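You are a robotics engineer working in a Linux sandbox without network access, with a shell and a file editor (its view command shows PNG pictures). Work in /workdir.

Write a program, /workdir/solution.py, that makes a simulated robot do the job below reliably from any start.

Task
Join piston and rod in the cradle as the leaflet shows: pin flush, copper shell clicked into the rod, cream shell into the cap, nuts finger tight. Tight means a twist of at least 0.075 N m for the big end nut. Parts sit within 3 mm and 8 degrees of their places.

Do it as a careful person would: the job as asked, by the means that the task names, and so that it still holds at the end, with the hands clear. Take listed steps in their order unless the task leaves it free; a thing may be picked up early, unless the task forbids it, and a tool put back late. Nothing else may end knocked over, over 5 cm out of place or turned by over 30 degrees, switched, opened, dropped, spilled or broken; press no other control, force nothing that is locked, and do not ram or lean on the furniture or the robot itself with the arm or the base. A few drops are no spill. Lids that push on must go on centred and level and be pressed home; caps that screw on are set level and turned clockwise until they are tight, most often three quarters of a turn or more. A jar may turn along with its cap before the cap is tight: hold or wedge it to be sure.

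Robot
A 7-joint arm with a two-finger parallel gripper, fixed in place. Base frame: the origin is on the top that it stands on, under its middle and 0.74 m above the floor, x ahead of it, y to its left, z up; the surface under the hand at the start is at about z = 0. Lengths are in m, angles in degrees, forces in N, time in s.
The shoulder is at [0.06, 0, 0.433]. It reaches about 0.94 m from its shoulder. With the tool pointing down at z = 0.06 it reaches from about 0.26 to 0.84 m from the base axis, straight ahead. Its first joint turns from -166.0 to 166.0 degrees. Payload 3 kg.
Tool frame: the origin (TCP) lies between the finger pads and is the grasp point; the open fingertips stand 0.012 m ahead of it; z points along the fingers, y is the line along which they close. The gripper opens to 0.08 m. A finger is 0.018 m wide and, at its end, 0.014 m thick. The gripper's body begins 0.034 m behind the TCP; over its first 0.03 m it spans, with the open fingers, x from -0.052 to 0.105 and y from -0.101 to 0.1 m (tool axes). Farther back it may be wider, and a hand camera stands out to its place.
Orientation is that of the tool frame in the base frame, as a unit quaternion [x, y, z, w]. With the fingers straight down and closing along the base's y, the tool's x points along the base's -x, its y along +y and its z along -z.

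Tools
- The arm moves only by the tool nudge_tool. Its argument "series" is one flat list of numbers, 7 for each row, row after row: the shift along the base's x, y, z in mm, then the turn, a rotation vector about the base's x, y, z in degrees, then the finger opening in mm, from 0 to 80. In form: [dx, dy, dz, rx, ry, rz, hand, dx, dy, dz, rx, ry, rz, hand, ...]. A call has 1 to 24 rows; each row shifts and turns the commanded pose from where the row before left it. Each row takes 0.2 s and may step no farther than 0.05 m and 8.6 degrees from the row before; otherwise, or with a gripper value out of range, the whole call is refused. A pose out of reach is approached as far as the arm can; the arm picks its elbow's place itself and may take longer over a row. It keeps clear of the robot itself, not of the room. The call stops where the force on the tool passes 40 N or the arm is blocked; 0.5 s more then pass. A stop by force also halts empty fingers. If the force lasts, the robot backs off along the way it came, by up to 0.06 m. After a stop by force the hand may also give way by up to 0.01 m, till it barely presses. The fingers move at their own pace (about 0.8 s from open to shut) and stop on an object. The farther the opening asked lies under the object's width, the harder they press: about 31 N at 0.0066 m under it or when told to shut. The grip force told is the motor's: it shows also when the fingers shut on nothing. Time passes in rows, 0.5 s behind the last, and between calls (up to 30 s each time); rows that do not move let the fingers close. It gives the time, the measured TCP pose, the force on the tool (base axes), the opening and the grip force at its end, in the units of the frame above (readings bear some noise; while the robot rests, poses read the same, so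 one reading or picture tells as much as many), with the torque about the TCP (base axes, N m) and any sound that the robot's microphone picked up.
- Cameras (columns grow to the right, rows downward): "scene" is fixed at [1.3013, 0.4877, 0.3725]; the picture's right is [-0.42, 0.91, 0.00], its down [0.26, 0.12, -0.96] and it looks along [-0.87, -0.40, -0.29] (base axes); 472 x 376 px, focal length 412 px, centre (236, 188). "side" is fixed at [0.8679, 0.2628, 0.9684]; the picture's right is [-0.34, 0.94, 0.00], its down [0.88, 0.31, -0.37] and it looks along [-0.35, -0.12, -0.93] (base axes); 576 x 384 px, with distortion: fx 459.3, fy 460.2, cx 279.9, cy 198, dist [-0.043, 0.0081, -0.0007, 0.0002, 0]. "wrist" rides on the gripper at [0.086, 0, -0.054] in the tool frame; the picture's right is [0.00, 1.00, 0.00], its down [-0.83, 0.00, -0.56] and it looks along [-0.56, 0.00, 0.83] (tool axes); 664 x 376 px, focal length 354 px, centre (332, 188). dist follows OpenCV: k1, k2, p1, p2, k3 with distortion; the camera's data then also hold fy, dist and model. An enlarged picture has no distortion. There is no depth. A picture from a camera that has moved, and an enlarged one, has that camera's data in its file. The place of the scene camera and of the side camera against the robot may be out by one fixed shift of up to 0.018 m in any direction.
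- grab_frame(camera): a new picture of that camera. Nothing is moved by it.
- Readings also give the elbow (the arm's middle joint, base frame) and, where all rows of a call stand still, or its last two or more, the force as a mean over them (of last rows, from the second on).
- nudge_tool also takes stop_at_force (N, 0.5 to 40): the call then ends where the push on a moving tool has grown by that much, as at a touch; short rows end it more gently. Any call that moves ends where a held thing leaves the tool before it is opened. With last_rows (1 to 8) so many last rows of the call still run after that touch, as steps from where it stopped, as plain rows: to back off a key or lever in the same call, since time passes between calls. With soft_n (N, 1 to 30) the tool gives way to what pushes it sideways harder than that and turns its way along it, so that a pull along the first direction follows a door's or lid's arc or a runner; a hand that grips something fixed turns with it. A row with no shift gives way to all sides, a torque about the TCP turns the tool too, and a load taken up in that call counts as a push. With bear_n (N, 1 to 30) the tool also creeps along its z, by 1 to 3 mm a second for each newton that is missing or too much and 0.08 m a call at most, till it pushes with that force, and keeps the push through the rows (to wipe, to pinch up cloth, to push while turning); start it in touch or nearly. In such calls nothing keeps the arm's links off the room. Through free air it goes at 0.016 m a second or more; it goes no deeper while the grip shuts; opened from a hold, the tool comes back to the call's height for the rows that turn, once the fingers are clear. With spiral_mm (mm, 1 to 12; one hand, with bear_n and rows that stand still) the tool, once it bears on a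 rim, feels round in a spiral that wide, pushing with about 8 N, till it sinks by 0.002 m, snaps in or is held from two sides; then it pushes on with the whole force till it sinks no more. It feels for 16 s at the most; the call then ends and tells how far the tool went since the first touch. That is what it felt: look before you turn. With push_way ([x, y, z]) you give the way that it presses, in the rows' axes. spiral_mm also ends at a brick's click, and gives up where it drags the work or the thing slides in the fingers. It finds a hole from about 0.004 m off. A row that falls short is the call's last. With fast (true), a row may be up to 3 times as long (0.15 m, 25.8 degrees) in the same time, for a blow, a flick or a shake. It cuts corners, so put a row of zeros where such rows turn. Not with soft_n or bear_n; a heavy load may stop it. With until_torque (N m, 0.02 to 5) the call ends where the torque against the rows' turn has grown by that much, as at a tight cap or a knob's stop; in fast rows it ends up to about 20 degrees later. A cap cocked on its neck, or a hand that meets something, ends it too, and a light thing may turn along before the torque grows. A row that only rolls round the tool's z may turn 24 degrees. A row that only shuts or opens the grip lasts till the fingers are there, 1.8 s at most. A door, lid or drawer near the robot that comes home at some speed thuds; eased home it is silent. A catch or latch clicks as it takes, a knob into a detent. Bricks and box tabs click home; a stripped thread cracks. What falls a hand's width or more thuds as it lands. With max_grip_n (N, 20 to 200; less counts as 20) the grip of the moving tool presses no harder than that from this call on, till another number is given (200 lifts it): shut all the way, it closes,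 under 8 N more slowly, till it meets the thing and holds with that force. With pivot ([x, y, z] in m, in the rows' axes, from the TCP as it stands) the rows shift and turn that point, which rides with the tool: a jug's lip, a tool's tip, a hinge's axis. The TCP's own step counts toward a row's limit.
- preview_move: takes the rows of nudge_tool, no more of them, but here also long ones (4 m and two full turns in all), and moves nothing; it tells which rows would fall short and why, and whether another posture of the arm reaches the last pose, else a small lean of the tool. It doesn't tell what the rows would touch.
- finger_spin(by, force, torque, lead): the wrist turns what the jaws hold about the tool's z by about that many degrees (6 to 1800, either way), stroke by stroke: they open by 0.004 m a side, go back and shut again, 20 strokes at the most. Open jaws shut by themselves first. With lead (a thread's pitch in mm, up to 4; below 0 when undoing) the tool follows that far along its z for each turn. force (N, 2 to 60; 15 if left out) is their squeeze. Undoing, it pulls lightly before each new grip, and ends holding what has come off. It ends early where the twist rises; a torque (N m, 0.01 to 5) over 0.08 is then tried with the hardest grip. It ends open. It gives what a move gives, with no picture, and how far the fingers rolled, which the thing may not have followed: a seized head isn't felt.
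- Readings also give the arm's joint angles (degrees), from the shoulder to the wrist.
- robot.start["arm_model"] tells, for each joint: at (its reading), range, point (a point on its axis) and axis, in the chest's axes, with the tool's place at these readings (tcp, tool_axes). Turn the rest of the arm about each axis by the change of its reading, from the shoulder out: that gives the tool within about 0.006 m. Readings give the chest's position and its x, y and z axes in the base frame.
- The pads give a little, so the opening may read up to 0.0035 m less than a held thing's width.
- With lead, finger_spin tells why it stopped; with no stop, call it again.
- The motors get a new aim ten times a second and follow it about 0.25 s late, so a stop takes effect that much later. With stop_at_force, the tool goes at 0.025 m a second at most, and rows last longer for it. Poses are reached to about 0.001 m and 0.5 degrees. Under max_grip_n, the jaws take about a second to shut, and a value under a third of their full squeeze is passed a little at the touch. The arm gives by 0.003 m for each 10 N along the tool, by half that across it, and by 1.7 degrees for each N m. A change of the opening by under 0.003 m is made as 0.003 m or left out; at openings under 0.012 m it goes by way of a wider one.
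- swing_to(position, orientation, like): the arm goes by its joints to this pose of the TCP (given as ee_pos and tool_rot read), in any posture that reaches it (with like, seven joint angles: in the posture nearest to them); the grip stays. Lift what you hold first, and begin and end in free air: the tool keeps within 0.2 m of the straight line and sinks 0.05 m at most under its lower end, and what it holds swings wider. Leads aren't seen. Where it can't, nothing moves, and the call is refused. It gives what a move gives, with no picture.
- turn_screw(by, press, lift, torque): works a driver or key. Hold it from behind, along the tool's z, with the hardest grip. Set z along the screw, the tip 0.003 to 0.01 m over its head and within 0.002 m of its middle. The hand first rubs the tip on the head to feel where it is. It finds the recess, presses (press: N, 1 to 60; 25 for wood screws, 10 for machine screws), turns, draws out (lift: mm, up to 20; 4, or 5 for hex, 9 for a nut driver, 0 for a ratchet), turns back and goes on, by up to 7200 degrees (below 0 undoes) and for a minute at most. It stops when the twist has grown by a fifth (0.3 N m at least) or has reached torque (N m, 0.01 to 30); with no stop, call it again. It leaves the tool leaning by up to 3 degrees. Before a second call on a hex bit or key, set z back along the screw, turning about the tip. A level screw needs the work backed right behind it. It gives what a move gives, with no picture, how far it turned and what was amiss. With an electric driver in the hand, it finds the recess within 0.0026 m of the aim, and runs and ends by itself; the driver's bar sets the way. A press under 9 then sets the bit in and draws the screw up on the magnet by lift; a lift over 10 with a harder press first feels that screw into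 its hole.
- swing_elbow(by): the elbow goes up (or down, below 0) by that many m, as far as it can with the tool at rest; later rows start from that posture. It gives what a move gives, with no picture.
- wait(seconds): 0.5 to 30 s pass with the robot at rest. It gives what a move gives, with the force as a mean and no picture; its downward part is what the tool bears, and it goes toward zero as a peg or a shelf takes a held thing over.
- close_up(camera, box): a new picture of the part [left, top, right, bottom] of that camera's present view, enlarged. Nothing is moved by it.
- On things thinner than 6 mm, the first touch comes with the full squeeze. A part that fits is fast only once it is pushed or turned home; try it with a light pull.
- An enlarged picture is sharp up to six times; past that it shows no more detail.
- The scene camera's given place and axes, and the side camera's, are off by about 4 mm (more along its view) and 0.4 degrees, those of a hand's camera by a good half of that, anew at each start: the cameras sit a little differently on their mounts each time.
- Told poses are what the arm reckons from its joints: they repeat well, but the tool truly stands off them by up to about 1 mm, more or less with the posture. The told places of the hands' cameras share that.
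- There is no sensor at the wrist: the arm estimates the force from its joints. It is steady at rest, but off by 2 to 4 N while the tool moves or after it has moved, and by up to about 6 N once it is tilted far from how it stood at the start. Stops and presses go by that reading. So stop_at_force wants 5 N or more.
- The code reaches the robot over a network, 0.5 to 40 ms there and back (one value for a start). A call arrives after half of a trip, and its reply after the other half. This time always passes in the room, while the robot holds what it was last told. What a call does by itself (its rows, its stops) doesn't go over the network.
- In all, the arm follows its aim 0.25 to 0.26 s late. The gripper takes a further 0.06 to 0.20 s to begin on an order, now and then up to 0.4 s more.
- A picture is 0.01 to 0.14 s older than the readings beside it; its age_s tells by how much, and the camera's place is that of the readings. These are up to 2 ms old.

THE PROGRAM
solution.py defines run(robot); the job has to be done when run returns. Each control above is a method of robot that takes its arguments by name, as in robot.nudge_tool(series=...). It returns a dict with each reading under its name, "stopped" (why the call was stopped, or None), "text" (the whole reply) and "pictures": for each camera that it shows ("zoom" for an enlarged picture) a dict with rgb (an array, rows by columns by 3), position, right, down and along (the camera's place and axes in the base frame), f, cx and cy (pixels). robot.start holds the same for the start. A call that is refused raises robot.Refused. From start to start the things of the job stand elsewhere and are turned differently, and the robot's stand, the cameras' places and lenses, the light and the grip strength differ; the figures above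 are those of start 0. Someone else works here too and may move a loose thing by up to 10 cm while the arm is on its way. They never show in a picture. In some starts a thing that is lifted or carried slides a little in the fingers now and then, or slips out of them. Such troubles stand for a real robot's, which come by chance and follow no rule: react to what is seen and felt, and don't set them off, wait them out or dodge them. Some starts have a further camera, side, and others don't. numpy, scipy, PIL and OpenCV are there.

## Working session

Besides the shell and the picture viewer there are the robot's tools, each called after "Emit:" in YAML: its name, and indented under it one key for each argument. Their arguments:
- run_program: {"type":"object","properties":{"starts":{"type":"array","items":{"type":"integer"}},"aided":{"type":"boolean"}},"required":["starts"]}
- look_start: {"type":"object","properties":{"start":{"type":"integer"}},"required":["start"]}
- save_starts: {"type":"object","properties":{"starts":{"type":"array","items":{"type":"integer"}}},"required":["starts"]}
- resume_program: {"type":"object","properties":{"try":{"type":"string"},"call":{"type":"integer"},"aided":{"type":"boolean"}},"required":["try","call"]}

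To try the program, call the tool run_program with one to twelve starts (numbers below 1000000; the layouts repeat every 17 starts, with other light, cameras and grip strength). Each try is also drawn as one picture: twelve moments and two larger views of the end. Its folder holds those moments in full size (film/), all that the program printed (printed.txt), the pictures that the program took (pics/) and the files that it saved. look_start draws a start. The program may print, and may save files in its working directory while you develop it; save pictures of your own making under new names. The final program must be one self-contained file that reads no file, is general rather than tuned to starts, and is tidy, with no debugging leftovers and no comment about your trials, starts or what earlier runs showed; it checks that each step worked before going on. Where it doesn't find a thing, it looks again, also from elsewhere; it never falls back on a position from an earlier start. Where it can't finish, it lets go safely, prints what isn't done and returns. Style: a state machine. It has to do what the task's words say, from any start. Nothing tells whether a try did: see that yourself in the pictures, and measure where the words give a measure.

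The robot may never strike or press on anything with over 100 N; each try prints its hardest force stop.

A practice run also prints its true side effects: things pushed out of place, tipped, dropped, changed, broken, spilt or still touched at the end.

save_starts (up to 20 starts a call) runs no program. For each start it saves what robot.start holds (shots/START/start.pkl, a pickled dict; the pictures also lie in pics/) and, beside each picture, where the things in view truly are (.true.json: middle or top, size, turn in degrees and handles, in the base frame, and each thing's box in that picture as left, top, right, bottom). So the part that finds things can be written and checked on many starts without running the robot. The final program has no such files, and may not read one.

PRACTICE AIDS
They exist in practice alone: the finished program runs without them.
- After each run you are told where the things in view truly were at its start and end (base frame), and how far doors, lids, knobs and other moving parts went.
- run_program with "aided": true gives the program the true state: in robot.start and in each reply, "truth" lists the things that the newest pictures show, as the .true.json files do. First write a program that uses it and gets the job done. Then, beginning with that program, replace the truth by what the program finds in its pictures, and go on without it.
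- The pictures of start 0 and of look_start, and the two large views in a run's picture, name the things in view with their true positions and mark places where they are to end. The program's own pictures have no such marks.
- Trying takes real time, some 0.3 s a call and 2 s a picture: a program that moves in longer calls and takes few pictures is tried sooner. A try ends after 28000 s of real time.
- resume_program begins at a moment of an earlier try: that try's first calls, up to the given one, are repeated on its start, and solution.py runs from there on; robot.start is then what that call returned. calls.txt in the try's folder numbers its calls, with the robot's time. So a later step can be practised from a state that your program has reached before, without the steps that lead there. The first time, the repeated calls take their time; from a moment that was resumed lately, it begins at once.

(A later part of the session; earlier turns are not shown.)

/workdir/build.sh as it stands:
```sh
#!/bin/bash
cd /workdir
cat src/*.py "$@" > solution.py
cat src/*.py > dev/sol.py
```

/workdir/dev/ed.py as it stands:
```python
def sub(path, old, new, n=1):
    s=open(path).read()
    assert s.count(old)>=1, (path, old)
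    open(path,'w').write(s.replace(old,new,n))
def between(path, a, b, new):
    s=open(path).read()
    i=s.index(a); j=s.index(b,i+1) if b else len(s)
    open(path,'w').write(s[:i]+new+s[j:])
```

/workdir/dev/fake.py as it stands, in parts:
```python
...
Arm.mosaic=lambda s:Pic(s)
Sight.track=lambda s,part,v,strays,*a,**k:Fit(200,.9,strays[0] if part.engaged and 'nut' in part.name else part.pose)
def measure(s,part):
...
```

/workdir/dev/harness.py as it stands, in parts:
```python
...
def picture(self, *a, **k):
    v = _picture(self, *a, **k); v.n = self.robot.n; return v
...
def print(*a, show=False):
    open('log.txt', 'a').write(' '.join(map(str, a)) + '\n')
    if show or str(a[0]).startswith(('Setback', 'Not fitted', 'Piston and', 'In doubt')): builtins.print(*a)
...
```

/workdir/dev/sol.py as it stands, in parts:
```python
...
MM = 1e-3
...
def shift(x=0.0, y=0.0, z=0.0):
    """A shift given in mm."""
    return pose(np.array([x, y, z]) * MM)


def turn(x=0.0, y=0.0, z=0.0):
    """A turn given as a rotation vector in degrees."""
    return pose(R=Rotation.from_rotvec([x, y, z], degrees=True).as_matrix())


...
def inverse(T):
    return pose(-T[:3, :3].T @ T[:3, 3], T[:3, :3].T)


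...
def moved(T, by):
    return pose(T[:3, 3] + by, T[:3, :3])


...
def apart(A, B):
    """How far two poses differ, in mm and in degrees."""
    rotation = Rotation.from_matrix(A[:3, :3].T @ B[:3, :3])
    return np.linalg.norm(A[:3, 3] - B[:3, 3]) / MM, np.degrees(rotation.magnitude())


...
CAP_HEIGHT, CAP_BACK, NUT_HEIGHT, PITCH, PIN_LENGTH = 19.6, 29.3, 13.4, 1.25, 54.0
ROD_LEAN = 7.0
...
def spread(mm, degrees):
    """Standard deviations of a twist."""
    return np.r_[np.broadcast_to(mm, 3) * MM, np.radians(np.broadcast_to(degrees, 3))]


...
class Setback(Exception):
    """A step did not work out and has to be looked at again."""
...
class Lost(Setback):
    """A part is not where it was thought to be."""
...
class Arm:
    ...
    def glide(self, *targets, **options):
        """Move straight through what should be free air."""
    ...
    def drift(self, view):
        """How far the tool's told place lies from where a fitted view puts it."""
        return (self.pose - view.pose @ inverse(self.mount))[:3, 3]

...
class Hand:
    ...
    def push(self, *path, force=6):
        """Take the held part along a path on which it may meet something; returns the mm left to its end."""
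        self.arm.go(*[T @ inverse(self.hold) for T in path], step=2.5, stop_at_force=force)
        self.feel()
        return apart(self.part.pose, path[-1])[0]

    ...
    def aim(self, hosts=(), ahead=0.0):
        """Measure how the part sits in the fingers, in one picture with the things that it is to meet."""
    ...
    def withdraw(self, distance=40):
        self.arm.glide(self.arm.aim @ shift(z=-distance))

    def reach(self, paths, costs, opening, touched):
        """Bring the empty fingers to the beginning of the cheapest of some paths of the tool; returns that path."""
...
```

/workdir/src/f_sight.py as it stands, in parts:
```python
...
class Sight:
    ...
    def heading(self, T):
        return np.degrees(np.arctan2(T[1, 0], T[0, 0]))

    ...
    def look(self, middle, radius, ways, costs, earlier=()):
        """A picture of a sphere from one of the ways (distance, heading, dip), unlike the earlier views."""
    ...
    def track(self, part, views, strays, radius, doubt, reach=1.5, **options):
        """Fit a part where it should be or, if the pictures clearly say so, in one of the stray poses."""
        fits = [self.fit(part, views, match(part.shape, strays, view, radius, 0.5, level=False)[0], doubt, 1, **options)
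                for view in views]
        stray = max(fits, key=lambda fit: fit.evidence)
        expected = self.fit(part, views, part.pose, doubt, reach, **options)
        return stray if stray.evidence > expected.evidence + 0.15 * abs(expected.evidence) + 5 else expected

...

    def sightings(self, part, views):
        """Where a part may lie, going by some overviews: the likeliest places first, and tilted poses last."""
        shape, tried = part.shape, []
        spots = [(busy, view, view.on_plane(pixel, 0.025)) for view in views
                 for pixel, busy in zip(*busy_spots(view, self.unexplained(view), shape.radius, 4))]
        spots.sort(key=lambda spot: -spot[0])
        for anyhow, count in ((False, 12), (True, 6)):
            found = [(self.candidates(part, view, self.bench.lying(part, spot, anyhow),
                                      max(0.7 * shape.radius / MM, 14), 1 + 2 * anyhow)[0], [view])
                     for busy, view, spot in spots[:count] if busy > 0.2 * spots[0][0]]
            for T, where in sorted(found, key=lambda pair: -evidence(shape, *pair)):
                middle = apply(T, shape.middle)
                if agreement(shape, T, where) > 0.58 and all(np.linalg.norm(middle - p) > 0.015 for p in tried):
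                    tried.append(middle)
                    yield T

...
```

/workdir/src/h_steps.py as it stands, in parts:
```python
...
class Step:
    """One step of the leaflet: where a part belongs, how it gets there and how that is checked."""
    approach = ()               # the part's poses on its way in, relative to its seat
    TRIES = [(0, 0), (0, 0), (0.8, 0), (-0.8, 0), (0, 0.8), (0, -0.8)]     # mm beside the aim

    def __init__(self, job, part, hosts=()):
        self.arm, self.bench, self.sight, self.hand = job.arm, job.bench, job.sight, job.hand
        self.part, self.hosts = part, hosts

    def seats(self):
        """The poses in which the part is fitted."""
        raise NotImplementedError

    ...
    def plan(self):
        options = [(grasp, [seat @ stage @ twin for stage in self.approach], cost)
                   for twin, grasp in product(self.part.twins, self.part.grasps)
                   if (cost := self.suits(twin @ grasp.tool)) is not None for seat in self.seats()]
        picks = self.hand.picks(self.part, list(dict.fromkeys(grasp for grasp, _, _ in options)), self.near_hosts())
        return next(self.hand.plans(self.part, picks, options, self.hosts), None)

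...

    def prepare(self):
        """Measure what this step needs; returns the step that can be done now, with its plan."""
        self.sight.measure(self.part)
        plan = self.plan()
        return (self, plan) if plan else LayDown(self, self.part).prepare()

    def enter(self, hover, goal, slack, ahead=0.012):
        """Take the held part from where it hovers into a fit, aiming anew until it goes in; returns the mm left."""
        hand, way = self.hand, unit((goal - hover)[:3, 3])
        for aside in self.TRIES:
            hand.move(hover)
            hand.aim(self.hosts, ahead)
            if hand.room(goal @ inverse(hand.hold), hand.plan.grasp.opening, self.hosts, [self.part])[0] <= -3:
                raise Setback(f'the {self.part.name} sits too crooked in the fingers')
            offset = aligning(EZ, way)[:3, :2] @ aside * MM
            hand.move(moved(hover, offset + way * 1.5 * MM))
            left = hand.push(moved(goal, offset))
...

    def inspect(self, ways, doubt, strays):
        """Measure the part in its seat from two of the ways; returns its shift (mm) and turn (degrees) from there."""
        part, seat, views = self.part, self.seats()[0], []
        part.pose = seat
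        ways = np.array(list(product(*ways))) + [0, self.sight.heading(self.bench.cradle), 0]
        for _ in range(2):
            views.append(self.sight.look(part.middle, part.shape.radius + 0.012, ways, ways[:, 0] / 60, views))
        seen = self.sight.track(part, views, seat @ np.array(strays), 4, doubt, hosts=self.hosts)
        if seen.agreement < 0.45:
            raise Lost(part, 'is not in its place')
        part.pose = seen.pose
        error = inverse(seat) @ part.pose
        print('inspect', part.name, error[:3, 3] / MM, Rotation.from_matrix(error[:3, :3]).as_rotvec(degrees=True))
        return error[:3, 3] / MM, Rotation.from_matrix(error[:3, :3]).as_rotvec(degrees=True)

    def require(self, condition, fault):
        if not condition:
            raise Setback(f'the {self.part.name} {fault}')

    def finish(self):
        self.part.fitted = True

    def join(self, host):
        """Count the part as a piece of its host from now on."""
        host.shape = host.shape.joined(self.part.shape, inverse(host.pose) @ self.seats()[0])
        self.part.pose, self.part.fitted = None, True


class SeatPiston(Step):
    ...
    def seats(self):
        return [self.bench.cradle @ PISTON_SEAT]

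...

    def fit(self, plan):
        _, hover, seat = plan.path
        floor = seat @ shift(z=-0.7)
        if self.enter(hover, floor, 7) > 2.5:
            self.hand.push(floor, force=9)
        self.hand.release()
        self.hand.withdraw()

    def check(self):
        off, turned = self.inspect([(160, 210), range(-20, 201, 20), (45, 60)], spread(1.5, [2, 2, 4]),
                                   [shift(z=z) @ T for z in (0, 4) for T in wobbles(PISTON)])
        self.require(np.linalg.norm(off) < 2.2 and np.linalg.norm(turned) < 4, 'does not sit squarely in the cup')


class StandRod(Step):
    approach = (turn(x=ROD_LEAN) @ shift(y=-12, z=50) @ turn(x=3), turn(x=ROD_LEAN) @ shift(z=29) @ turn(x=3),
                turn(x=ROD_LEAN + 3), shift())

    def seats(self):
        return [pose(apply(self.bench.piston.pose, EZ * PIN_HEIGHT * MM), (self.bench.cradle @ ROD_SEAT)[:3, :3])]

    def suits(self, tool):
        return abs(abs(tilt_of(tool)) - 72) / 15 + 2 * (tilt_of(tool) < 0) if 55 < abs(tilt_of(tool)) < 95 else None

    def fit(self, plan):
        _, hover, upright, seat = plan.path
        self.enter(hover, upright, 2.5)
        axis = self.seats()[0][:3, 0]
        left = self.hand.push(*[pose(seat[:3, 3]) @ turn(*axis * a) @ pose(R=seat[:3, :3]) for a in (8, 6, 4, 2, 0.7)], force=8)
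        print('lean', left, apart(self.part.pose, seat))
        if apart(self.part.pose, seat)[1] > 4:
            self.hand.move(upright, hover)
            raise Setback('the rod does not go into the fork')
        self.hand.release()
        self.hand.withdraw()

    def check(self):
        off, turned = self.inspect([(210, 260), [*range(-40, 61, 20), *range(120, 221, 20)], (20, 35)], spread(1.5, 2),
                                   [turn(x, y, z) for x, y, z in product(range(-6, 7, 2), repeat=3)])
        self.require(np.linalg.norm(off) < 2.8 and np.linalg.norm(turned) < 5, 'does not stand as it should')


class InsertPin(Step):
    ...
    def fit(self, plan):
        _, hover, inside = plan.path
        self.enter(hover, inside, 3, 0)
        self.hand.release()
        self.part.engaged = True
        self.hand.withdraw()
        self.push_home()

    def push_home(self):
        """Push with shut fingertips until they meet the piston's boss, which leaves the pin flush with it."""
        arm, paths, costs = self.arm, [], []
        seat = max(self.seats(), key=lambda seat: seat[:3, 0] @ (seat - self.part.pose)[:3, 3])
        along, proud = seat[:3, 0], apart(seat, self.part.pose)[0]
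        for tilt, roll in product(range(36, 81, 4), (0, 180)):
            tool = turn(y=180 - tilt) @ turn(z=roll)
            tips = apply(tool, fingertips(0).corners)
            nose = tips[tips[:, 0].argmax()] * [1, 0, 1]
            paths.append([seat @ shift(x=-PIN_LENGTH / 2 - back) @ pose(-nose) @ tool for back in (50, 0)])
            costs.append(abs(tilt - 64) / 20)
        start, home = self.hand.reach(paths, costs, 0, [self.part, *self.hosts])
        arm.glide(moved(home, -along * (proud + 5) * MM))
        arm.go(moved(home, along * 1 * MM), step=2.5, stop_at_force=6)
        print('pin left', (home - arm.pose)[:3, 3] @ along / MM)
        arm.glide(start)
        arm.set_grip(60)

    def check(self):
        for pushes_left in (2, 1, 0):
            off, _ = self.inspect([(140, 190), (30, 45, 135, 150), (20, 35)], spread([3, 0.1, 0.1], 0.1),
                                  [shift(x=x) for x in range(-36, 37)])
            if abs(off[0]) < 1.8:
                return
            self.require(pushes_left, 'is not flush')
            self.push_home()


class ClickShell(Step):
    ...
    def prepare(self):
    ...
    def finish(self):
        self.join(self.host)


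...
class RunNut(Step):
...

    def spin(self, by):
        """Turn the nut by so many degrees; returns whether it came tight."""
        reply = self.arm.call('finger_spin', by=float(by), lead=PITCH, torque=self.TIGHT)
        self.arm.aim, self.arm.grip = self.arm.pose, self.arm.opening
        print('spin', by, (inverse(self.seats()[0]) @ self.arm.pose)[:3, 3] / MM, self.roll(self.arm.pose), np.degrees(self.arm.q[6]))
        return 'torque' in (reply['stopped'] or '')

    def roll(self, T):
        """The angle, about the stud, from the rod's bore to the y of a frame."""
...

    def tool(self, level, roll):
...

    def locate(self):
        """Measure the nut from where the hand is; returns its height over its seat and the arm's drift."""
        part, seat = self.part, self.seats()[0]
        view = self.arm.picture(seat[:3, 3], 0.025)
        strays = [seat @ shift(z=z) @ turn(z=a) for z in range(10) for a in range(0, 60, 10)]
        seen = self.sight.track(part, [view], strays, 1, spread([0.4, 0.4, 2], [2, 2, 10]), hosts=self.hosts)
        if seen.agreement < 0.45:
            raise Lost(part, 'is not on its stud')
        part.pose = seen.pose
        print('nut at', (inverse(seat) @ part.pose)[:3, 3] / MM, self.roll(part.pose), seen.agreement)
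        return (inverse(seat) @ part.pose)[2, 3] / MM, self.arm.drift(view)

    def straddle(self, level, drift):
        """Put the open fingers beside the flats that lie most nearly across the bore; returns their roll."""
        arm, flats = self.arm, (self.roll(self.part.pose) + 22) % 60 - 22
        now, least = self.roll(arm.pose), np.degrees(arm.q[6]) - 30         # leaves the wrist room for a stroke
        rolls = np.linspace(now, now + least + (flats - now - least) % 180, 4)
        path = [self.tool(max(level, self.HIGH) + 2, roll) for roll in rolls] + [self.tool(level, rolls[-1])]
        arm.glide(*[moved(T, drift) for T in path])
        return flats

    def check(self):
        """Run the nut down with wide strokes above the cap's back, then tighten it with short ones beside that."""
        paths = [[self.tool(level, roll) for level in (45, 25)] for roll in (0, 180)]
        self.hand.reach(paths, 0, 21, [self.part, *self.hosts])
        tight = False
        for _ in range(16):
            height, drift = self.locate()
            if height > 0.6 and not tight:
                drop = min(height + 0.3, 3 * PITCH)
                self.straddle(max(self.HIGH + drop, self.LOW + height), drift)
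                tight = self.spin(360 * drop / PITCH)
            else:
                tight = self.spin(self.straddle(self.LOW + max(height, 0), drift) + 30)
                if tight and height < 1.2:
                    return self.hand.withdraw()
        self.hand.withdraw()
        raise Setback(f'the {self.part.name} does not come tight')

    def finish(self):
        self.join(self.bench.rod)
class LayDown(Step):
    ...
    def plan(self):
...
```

```bash
cd /workdir && python3 - <<'EOF'
import sys; sys.path.insert(0,'dev')
from ed import *
H='src/h_steps.py'
sub('src/f_sight.py', "    def sightings(self, part, views):", '''    def examine(self, part, ways, doubt, strays, hosts):
        """Fit a part in the cradle to two pictures, taken from some of the distances, headings and dips."""
        ways, views = np.array(list(product(*ways))) + [0, self.heading(self.bench.cradle), 0], []
        for _ in range(2):
            views.append(self.look(part.middle, part.shape.radius + 0.012, ways, ways[:, 0] / 60, views))
        return self.track(part, views, part.pose @ np.array(strays), 2.5 * doubt[:3].min() / MM + 1, doubt, hosts=hosts)

    def sightings(self, part, views):''')
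between(H, "    def inspect(self, ways, doubt, strays):", "        if seen.agreement < 0.45:", '''    def inspect(self, *how):
        """Measure the part in its seat; returns its shift (mm) and turn (degrees) from there."""
        part = self.part
        part.pose = seat = self.seats()[0]
        seen = self.sight.examine(part, *how, self.hosts)
''')
sub(H, "    TRIES = [(0, 0), (0, 0), (0.8, 0), (-0.8, 0), (0, 0.8), (0, -0.8)]     # mm beside the aim\n",
       "    TRIES = [(0, 0), (0, 0), *[(x * mm, y * mm) for mm in (0.8, 1.6) for x, y in [(1, 0), (-1, 0), (0, 1), (0, -1)]]]\n")
sub(H, """                turn(x=ROD_LEAN + 3), shift())
""", """                turn(x=ROD_LEAN + 3), shift())
    SIGHTING = ([(210, 260), [*range(-40, 61, 20), *range(120, 221, 20)], (20, 35)], spread(1.5, 2),
                [turn(x, y, z) for x, y, z in product(range(-6, 7, 2), repeat=3)])
""")
sub(H, """self.inspect([(210, 260), [*range(-40, 61, 20), *range(120, 221, 20)], (20, 35)], spread(1.5, 2),
                                   [turn(x, y, z) for x, y, z in product(range(-6, 7, 2), repeat=3)])
        self.require(np.linalg.norm(off) < 2.8 and np.linalg.norm(turned) < 5,""", """self.inspect(*self.SIGHTING)
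        self.require(np.linalg.norm(off) < 2.8 and np.linalg.norm(turned) < 6,""")
sub(H, "np.linalg.norm(off) < 2.2 and np.linalg.norm(turned) < 4, 'does not sit squarely", "np.linalg.norm(off) < 2.2 and np.linalg.norm(turned) < 6, 'does not sit squarely")
sub(H, "        self.push_home()\n\n    def push_home(self):", "        self.push_home(6)\n\n    def push_home(self, force):")
sub(H, "step=2.5, stop_at_force=6)\n        print('pin left'", "step=2.5, stop_at_force=force)\n        print('pin left'")
sub(H, """            self.require(pushes_left, 'is not flush')
            self.push_home()""", """            self.require(pushes_left, 'is not flush')
            self.push_home(11 - 2 * pushes_left)""")
between(H, "    def fit(self, plan):\n        self.enter(plan.path[1], moved(plan.path[2]", "    def spin(self, by):", '''    def prepare(self):
        """Measure the rod anew as well, since tightening a nut turns it within its play."""
        bench = self.bench
        seen = self.sight.examine(bench.rod, *StandRod.SIGHTING, [bench.fixture])
        print('rod moved', apart(seen.pose, bench.rod.pose), seen.agreement)
        if seen.agreement > 0.45:
            bench.rod.pose = seen.pose
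        return super().prepare()

    def fit(self, plan):
        self.enter(plan.path[1], moved(plan.path[2], self.seats()[0][:3, 2] * (self.START - 2) * MM), 2.9, 0.015)
        self.hand.part, self.part.engaged = None, True
        self.spin(1080)
        self.hand.withdraw(20)

''')
between(H, "    def locate(self):", "    def finish(self):\n        self.join(self.bench.rod)\n\n\nclass LayDown", '''    def locate(self):
        """Measure the nut from where the hand is; returns its height and how far aside the tool has to aim."""
        part, seat = self.part, self.seats()[0]
        view = self.arm.picture(seat[:3, 3], 0.025)
        strays = [seat @ shift(z=z) @ turn(z=a) for z in range(10) for a in range(0, 60, 10)]
        seen = self.sight.track(part, [view], strays, 2, spread([0.5, 0.5, 2], [2, 2, 10]), hosts=self.hosts)
        if seen.agreement < 0.45:
            raise Lost(part, 'is not on its stud')
        part.pose = seen.pose
        off = (inverse(seat) @ part.pose)[:3, 3]
        print('nut at', off / MM, self.roll(part.pose), seen.agreement)
        return off[2] / MM, self.arm.drift(view) + seat[:3, :2] @ off[:2]

    def straddle(self, level, aside):
        """Put the open fingers beside the flats that lie most nearly across the bore; returns their roll."""
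        arm, flats = self.arm, (self.roll(self.part.pose) + 22) % 60 - 22
        now, least = self.roll(arm.pose), np.degrees(arm.q[6]) - 30         # leaves the wrist room for a stroke
        rolls = np.linspace(now, now + least + (flats - now - least) % 180, 4)
        path = [self.tool(max(level, self.HIGH) + 2, roll) for roll in rolls] + [self.tool(level, rolls[-1])]
        arm.glide(*[moved(T, aside) for T in path])
        return flats

    def run_down(self):
        """Turn the nut nearly down to its seat, with wide strokes above the cap's back."""
        for _ in range(5):
            height, aside = self.locate()
            if height < 0.9:
                return
            drop = min(height - 0.4, 3 * PITCH)
            self.straddle(max(self.HIGH + drop, self.LOW + height), aside)
            self.spin(360 * drop / PITCH)

    def tighten(self):
        """Turn the nut with short strokes beside the cap's back, until the wrist feels it tight or the pads slip on it."""
        slipped = 0
        height, aside = self.locate()
        for _ in range(14):
            self.require(height < 1.5, 'does not run down its stud')
            flats = self.straddle(self.LOW + max(height, 0), aside)
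            stroke = min(flats + 30, 40)
            tight = self.spin(stroke)
            height, aside = self.locate()
            followed = (flats - self.roll(self.part.pose) + 10) % 60 - 10
            slipped = slipped + stroke if followed < 0.4 * stroke else 0
            if (tight or slipped >= 30) and height < 0.9:
                return
        raise Setback(f'the {self.part.name} does not come tight')

    def check(self):
        paths = [[self.tool(level, roll) for level in (45, 25)] for roll in (0, 180)]
        self.hand.reach(paths, 0, 21, [self.part, *self.hosts])
        self.run_down()
        self.tighten()
        self.hand.withdraw()

''')
sub(H, "by=float(by), lead=PITCH, torque=self.TIGHT)", "by=float(by), force=20, lead=PITCH, torque=self.TIGHT)")
sub('dev/fake.py', "strays[0] if part.engaged", "strays[0] if part.engaged")
EOF
./build.sh; OMP_NUM_THREADS=1 python3 dev/fake.py 1; ./build.sh dev/harness.py
```

```text
1 OK 56s swings 191 | Sea:pis c2.8 | Sta:rod c3.8 | Ins:pin c4.2 | Lay:cop c4.3 | Cli:cop c2.2 | Lay:cre c4.7 | Cli:cre c0.4 | Lay:cap c8.9 | Fit:cap c1.6 | Lay:fir c4.8 | Run:fir c1.9 | Lay:sec c3.2 | Run:sec c1.9
```

```bash
cd /workdir && wc -l src/*.py && cat build.sh
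```

```text
   251 src/a_geometry.py
    82 src/b_models.py
   284 src/c_vision.py
   287 src/d_arm.py
   174 src/e_bench.py
   200 src/f_sight.py
   198 src/g_hand.py
   463 src/h_steps.py
   122 src/i_job.py
  2061 total
#!/bin/bash
cd /workdir
cat src/*.py "$@" > solution.py
cat src/*.py > dev/sol.py
```

```bash
cd /workdir && cat src/h_steps.py
```

```text
# ------------------------------------------------------------------------------------- steps

def tilt_of(tool):
    """How far the fingers lean from straight down; below zero where the camera is then under the hand."""
    return np.copysign(angle(tool[:3, 2], -EZ), tool[2, 0])


class Step:
    """One step of the leaflet: where a part belongs, how it gets there and how that is checked."""
    approach = ()               # the part's poses on its way in, relative to its seat
    TRIES = [(0, 0), (0, 0), *[(x * mm, y * mm) for mm in (0.8, 1.6) for x, y in [(1, 0), (-1, 0), (0, 1), (0, -1)]]]

    def __init__(self, job, part, hosts=()):
        self.arm, self.bench, self.sight, self.hand = job.arm, job.bench, job.sight, job.hand
        self.part, self.hosts = part, hosts

    def seats(self):
        """The poses in which the part is fitted."""
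        raise NotImplementedError

    def suits(self, tool):
        """What it costs to hold the part with this pose of the tool in the seat's frame; None if it won't do."""
        return 0

    def plan(self):
        options = [(grasp, [seat @ stage @ twin for stage in self.approach], cost)
                   for twin, grasp in product(self.part.twins, self.part.grasps)
                   if (cost := self.suits(twin @ grasp.tool)) is not None for seat in self.seats()]
        picks = self.hand.picks(self.part, list(dict.fromkeys(grasp for grasp, _, _ in options)), self.near_hosts())
        return next(self.hand.plans(self.part, picks, options, self.hosts), None)

    def near_hosts(self):
        """The hosts, if the part already lies on them."""
        return self.hosts if any(apart(self.part.pose, seat)[0] < 35 for seat in self.seats()) else ()

    def prepare(self):
        """Measure what this step needs; returns the step that can be done now, with its plan."""
        self.sight.measure(self.part)
        plan = self.plan()
        return (self, plan) if plan else LayDown(self, self.part).prepare()

    def enter(self, hover, goal, slack, ahead=0.012):
        """Take the held part from where it hovers into a fit, aiming anew until it goes in; returns the mm left."""
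        hand, way = self.hand, unit((goal - hover)[:3, 3])
        for aside in self.TRIES:
            hand.move(hover)
            hand.aim(self.hosts, ahead)
            if hand.room(goal @ inverse(hand.hold), hand.plan.grasp.opening, self.hosts, [self.part])[0] <= -3:
                raise Setback(f'the {self.part.name} sits too crooked in the fingers')
            offset = aligning(EZ, way)[:3, :2] @ aside * MM
            hand.move(moved(hover, offset + way * 1.5 * MM))
            left = hand.push(moved(goal, offset))
            print('enter', self.part.name, aside, round(left, 2))
            if left < slack:
                return left
        hand.move(hover)
        raise Setback(f'the {self.part.name} does not go in')

    def inspect(self, *how):
        """Measure the part in its seat; returns its shift (mm) and turn (degrees) from there."""
        part = self.part
        part.pose = seat = self.seats()[0]
        seen = self.sight.examine(part, *how, self.hosts)
        if seen.agreement < 0.45:
            raise Lost(part, 'is not in its place')
        part.pose = seen.pose
        error = inverse(seat) @ part.pose
        print('inspect', part.name, error[:3, 3] / MM, Rotation.from_matrix(error[:3, :3]).as_rotvec(degrees=True))
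        return error[:3, 3] / MM, Rotation.from_matrix(error[:3, :3]).as_rotvec(degrees=True)

    def require(self, condition, fault):
        if not condition:
            raise Setback(f'the {self.part.name} {fault}')

    def finish(self):
        self.part.fitted = True

    def join(self, host):
        """Count the part as a piece of its host from now on."""
        host.shape = host.shape.joined(self.part.shape, inverse(host.pose) @ self.seats()[0])
        self.part.pose, self.part.fitted = None, True


class SeatPiston(Step):
    approach = shift(y=-35, z=30), shift(z=13), shift()

    def seats(self):
        return [self.bench.cradle @ PISTON_SEAT]

    def suits(self, tool):
        return abs(tilt_of(tool) + 24) / 20 if tool[1, 2] > 0.1 and tilt_of(tool) > -50 else None

    def fit(self, plan):
        _, hover, seat = plan.path
        floor = seat @ shift(z=-0.7)
        if self.enter(hover, floor, 7) > 2.5:
            self.hand.push(floor, force=9)
        self.hand.release()
        self.hand.withdraw()

    def check(self):
        off, turned = self.inspect([(160, 210), range(-20, 201, 20), (45, 60)], spread(1.5, [2, 2, 4]),
                                   [shift(z=z) @ T for z in (0, 4) for T in wobbles(PISTON)])
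        self.require(np.linalg.norm(off) < 2.2 and np.linalg.norm(turned) < 6, 'does not sit squarely in the cup')


class StandRod(Step):
    approach = (turn(x=ROD_LEAN) @ shift(y=-12, z=50) @ turn(x=3), turn(x=ROD_LEAN) @ shift(z=29) @ turn(x=3),
                turn(x=ROD_LEAN + 3), shift())
    SIGHTING = ([(210, 260), [*range(-40, 61, 20), *range(120, 221, 20)], (20, 35)], spread(1.5, 2),
                [turn(x, y, z) for x, y, z in product(range(-6, 7, 2), repeat=3)])

    def seats(self):
        return [pose(apply(self.bench.piston.pose, EZ * PIN_HEIGHT * MM), (self.bench.cradle @ ROD_SEAT)[:3, :3])]

    def suits(self, tool):
        return abs(abs(tilt_of(tool)) - 72) / 15 + 2 * (tilt_of(tool) < 0) if 55 < abs(tilt_of(tool)) < 95 else None

    def fit(self, plan):
        _, hover, upright, seat = plan.path
        self.enter(hover, upright, 2.5)
        axis = self.seats()[0][:3, 0]
        left = self.hand.push(*[pose(seat[:3, 3]) @ turn(*axis * a) @ pose(R=seat[:3, :3]) for a in (8, 6, 4, 2, 0.7)], force=8)
        print('lean', left, apart(self.part.pose, seat))
        if apart(self.part.pose, seat)[1] > 4:
            self.hand.move(upright, hover)
            raise Setback('the rod does not go into the fork')
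        self.hand.release()
        self.hand.withdraw()

    def check(self):
        off, turned = self.inspect(*self.SIGHTING)
        self.require(np.linalg.norm(off) < 2.8 and np.linalg.norm(turned) < 6, 'does not stand as it should')


class InsertPin(Step):
    approach = shift(x=-75, z=15), shift(x=-58), shift(x=-27)

    def seats(self):
        return [self.bench.piston.pose @ shift(z=PIN_HEIGHT) @ twin for twin in HALF_TURNS]

    def suits(self, tool):
        if tool[0, 3] < 0 < tool[0, 2] and -34 < tilt_of(tool) < -14:
            return abs(tilt_of(tool) + 20) / 10 + 4 * abs(tool[2, 1])

    def fit(self, plan):
        _, hover, inside = plan.path
        self.enter(hover, inside, 3, 0)
        self.hand.release()
        self.part.engaged = True
        self.hand.withdraw()
        self.push_home(6)

    def push_home(self, force):
        """Push with shut fingertips until they meet the piston's boss, which leaves the pin flush with it."""
        arm, paths, costs = self.arm, [], []
        seat = max(self.seats(), key=lambda seat: seat[:3, 0] @ (seat - self.part.pose)[:3, 3])
        along, proud = seat[:3, 0], apart(seat, self.part.pose)[0]
        for tilt, roll in product(range(36, 81, 4), (0, 180)):
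            tool = turn(y=180 - tilt) @ turn(z=roll)
            tips = apply(tool, fingertips(0).corners)
            nose = tips[tips[:, 0].argmax()] * [1, 0, 1]
            paths.append([seat @ shift(x=-PIN_LENGTH / 2 - back) @ pose(-nose) @ tool for back in (50, 0)])
            costs.append(abs(tilt - 64) / 20)
        start, home = self.hand.reach(paths, costs, 0, [self.part, *self.hosts])
        arm.glide(moved(home, -along * (proud + 5) * MM))
        arm.go(moved(home, along * 1 * MM), step=2.5, stop_at_force=force)
        print('pin left', (home - arm.pose)[:3, 3] @ along / MM)
        arm.glide(start)
        arm.set_grip(60)

    def check(self):
        for pushes_left in (2, 1, 0):
            off, _ = self.inspect([(140, 190), (30, 45, 135, 150), (20, 35)], spread([3, 0.1, 0.1], 0.1),
                                  [shift(x=x) for x in range(-36, 37)])
            if abs(off[0]) < 1.8:
                return
            self.require(pushes_left, 'is not flush')
            self.push_home(11 - 2 * pushes_left)


class ClickShell(Step):
    approach = shift(z=45), shift(z=26), shift(z=2.5)

    def __init__(self, job, part, host, seat):
        super().__init__(job, part, [host])
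        self.host, self.seat = host, seat
        self.snapped = False

    def seats(self):
        seat = self.host.pose @ self.seat
        return [seat] if self.host.fitted or angle(seat[:3, 2], EZ) < 3 else []

    def prepare(self):
        if not self.host.fitted:
            self.sight.measure(self.host)
        if self.seats():
            self.sight.measure(self.part)
            if plan := self.plan():
                return self, plan
        host_to_blame = not self.host.fitted and (not self.seats() or self.hand.picks(self.part, self.part.grasps))
        return LayDown(self, self.host if host_to_blame else self.part).prepare()

    def fit(self, plan):
        _, hover, above = plan.path
        self.arm.sounds = ''
        self.enter(hover, above, 2.5)
        self.hand.release(4)
        self.press(above @ shift(z=-2.5) @ plan.grasp.tool)

    def press(self, tool):
        """Press the shell home with the shut fingertips."""
        arm = self.arm
        arm.glide(tool @ shift(z=-14))
        arm.set_grip(0)
        if not arm.sounds:
            arm.press(tool @ shift(z=4), 36)
        self.snapped = bool(arm.sounds)
        arm.glide(tool @ shift(z=-45))
        arm.set_grip(60)

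    def check(self):
        for presses_left in (2, 1, 0):
            off, turned = self.inspect([(140, 190), range(0, 360, 20), (40, 55)], spread(1.5, [5, 1, 1]),
                                       [shift(z=z) @ turn(x=a) for z in range(5) for a in range(-24, 25, 3)])
            self.require(abs(off[0]) < 2.5 and np.abs(turned).max() < 7, 'lies askew')
            if off[2] < (0.9 if self.snapped else 0.5):
                return
            self.require(presses_left, 'does not click in')
            tools = [self.seats()[0] @ grasp.tool for grasp in self.part.grasps]
            self.arm.sounds = ''
            self.press(self.hand.reach([[T @ shift(z=-45), T] for T in tools], 0, 0, [self.part, self.host])[-1])

    def finish(self):
        self.join(self.host)


class FitCap(Step):
    approach = shift(z=62), shift(z=STUD_TOP - ROD_LENGTH + 4), shift()

    def seats(self):
        return [self.bench.rod.pose @ shift(z=ROD_LENGTH)]

    def suits(self, tool):
        tilt = tilt_of(tool)
        return abs(tilt - 64) / 15 + 3 * (tilt < 0) if 0 < tilt < 85 or -50 < tilt < -30 else None

    def fit(self, plan):
        _, hover, seat = plan.path
        self.enter(hover, seat @ shift(z=-0.5), 4)
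        self.hand.release()
        self.hand.withdraw()

    def check(self):
        off, turned = self.inspect([(150, 200), [*range(-40, 41, 20), *range(140, 221, 20)], (20, 35)], spread(1.5, 2),
                                   [shift(z=z) @ turn(x=a) for z in range(0, 25, 2) for a in range(-9, 10, 3)])
        self.require(np.linalg.norm(off) < 2 and np.linalg.norm(turned) < 4, 'does not sit down on the rod')

    def finish(self):
        self.join(self.bench.rod)


class RunNut(Step):
    approach = shift(z=35), shift(z=14), shift()
    START = 8.0                 # mm over its seat at which the nut meets the stud
    HIGH = 16.0                 # mm over the seat at which the tool can turn all round above the cap's back
    LOW = 14.0                  # mm over the seat at which it can turn by 30 degrees to either side of the bore
    TIGHT = 0.15                # N m

    def __init__(self, job, part, side):
        super().__init__(job, part, [job.bench.rod])
        self.side = side

    def seats(self):
        return [self.bench.rod.pose @ shift(y=self.side * STUD_Y, z=ROD_LENGTH + CAP_HEIGHT + NUT_HEIGHT / 2)]

    def suits(self, tool):
        return 3 * abs(tool[1, 1]) if tool[2, 2] < -0.99 else None

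    def prepare(self):
        """Measure the rod anew as well, since tightening a nut turns it within its play."""
        bench = self.bench
        seen = self.sight.examine(bench.rod, *StandRod.SIGHTING, [bench.fixture])
        print('rod moved', apart(seen.pose, bench.rod.pose), seen.agreement)
        if seen.agreement > 0.45:
            bench.rod.pose = seen.pose
        return super().prepare()

    def fit(self, plan):
        self.enter(plan.path[1], moved(plan.path[2], self.seats()[0][:3, 2] * (self.START - 2) * MM), 2.9, 0.015)
        self.hand.part, self.part.engaged = None, True
        self.spin(1080)
        self.hand.withdraw(20)

    def spin(self, by):
        """Turn the nut by so many degrees; returns whether it came tight."""
        reply = self.arm.call('finger_spin', by=float(by), force=20, lead=PITCH, torque=self.TIGHT)
        self.arm.aim, self.arm.grip = self.arm.pose, self.arm.opening
        print('spin', by, (inverse(self.seats()[0]) @ self.arm.pose)[:3, 3] / MM, self.roll(self.arm.pose), np.degrees(self.arm.q[6]))
        return 'torque' in (reply['stopped'] or '')

    def roll(self, T):
        """The angle, about the stud, from the rod's bore to the y of a frame."""
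        x, y = (inverse(self.seats()[0]) @ T)[:2, 1]
        return np.degrees(np.arctan2(y, x))

    def tool(self, level, roll):
        return self.seats()[0] @ shift(z=level) @ turn(z=roll - 90) @ turn(y=180)

    def locate(self):
        """Measure the nut from where the hand is; returns its height and how far aside the tool has to aim."""
        part, seat = self.part, self.seats()[0]
        view = self.arm.picture(seat[:3, 3], 0.025)
        strays = [seat @ shift(z=z) @ turn(z=a) for z in range(10) for a in range(0, 60, 10)]
        seen = self.sight.track(part, [view], strays, 2, spread([0.5, 0.5, 2], [2, 2, 10]), hosts=self.hosts)
        if seen.agreement < 0.45:
            raise Lost(part, 'is not on its stud')
        part.pose = seen.pose
        off = (inverse(seat) @ part.pose)[:3, 3]
        print('nut at', off / MM, self.roll(part.pose), seen.agreement)
        return off[2] / MM, self.arm.drift(view) + seat[:3, :2] @ off[:2]

    def straddle(self, level, aside):
        """Put the open fingers beside the flats that lie most nearly across the bore; returns their roll."""
        arm, flats = self.arm, (self.roll(self.part.pose) + 22) % 60 - 22
        now, least = self.roll(arm.pose), np.degrees(arm.q[6]) - 30         # leaves the wrist room for a stroke
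        rolls = np.linspace(now, now + least + (flats - now - least) % 180, 4)
        path = [self.tool(max(level, self.HIGH) + 2, roll) for roll in rolls] + [self.tool(level, rolls[-1])]
        arm.glide(*[moved(T, aside) for T in path])
        return flats

    def run_down(self):
        """Turn the nut nearly down to its seat, with wide strokes above the cap's back."""
        for _ in range(5):
            height, aside = self.locate()
            if height < 0.9:
                return
            drop = min(height - 0.4, 3 * PITCH)
            self.straddle(max(self.HIGH + drop, self.LOW + height), aside)
            self.spin(360 * drop / PITCH)

    def tighten(self):
        """Turn the nut with short strokes beside the cap's back, until the wrist feels it tight or the pads slip on it."""
        slipped = 0
        height, aside = self.locate()
        for _ in range(14):
            self.require(height < 1.5, 'does not run down its stud')
            flats = self.straddle(self.LOW + max(height, 0), aside)
            stroke = min(flats + 30, 40)
            tight = self.spin(stroke)
            height, aside = self.locate()
            followed = (flats - self.roll(self.part.pose) + 10) % 60 - 10
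            slipped = slipped + stroke if followed < 0.4 * stroke else 0
            if (tight or slipped >= 30) and height < 0.9:
                return
        raise Setback(f'the {self.part.name} does not come tight')

    def check(self):
        paths = [[self.tool(level, roll) for level in (45, 25)] for roll in (0, 180)]
        self.hand.reach(paths, 0, 21, [self.part, *self.hosts])
        self.run_down()
        self.tighten()
        self.hand.withdraw()

    def finish(self):
        self.join(self.bench.rod)


class LayDown(Step):
    """Lays a part down in another place or attitude, from which a step can be done."""

    def __init__(self, step, part):
        super().__init__(step, part)
        self.step = step

    def prepare(self):
        plan = self.plan()
        self.require(plan, 'cannot be got at')
        return self, plan

    def holds(self, picks, rest):
        """The best ways (cost, grasp, attitude, rest) to hold the part over level ground in or near a rest."""
        part, ways = self.part, []
        about = pose(part.shape.middle)
        for up in np.unique(np.round([(rest @ twin)[2, :3] for twin in part.twins], 4) + 0, axis=0):
            lying = aligning(up, EZ)
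            for grasp, lean in product(picks, (0, 5, -5, 10, -10, 15, -15, 20, -20)):
                attitude = lying @ about @ turn(*grasp.tool[:3, 1] * lean) @ inverse(about)
                tool = moved(attitude, -EZ * apply(attitude, part.shape.corners)[:, 2].min()) @ grasp.tool
                if tool[2, 2] < -0.4:
                    room = (HAND + WRIST).gap(tool, LEVEL)[0] - 2
                    if room > 1 and fingers(grasp.opening).gap(tool, LEVEL)[0] > -1:
                        ways.append((picks[grasp][0] + abs(lean) / 5 + 3 * np.exp(-room / 4), grasp, attitude, lying, lean))
        return sorted(ways, key=lambda way: way[0])[:6]

    def prospect(self, place):
        """What the step would cost with the part in some place."""
        with self.bench.supposing({self.part: place}):
            plan = self.step.plan()
        return plan.cost if plan else np.inf

    def plan(self):
        part, bench = self.part, self.bench
        picks = self.hand.any_picks(part, self.step.near_hosts())
        spots, detours = bench.free_spots(part), []
        for rest in part.rests:
            options, places = [], {}
            for (_, grasp, attitude, lying, lean), (cost, spot), yaw in product(self.holds(picks, rest), spots, range(0, 360, 30)):
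                frame = pose(spot) @ turn(z=yaw) @ pose(-apply(lying, part.shape.middle))
                low = bench.rested(part.shape, frame @ attitude)
                path = [moved(low, EZ * 0.04), low]
                places[id(path)] = bench.rested(part.shape, frame @ lying)
                options.append((grasp, path, cost + abs(lean) / 5))
            tried, good = set(), []
            for plan in self.hand.plans(part, picks, options):
                plan.outcome = places[id(plan.path)]
                key = plan.outcome.round(3).tobytes()
                if key not in tried:
                    tried.add(key)
                    if len(tried) == 1:
                        detours.append((angle(plan.outcome[2, :3], part.pose[2, :3]) < 10, len(detours), plan))
                    if np.isfinite(prospect := self.prospect(plan.outcome)):
                        good.append((plan.cost + prospect, len(good), plan))
                    if len(good) == 5 or len(tried) == 40:
                        break
            if good:
                return min(good)[-1]
        return min(detours)[-1] if detours else None

    def fit(self, plan):
        low = plan.path[-1]
        self.hand.move(moved(low, EZ * 8 * MM))
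        self.hand.set_down(low)
        self.part.pose = plan.outcome

    def check(self):
        self.sight.measure(self.part)

    def finish(self):
        """Laying a part down completes no step."""


class Clear(LayDown):
    """Moves a part in good time from a place where the standing rod would shut it off."""

    def assembly(self):
        bench, rod = self.bench, self.bench.cradle @ ROD_SEAT
        return {bench.piston: bench.cradle @ PISTON_SEAT, bench.rod: rod, bench.cap: rod @ shift(z=ROD_LENGTH)}

    def needed(self):
        with self.bench.supposing({**self.assembly(), self.part: self.part.pose}):
            later = cheapest(self.hand.any_picks(self.part))
        return later > 3 and later > cheapest(self.hand.any_picks(self.part)) + 1

    def prepare(self):
        self.sight.measure(self.part)
        return super().prepare()

    def prospect(self, place):
        with self.bench.supposing({**self.assembly(), self.part: place}):
            return cheapest(self.hand.picks(self.part, self.part.grasps))
```

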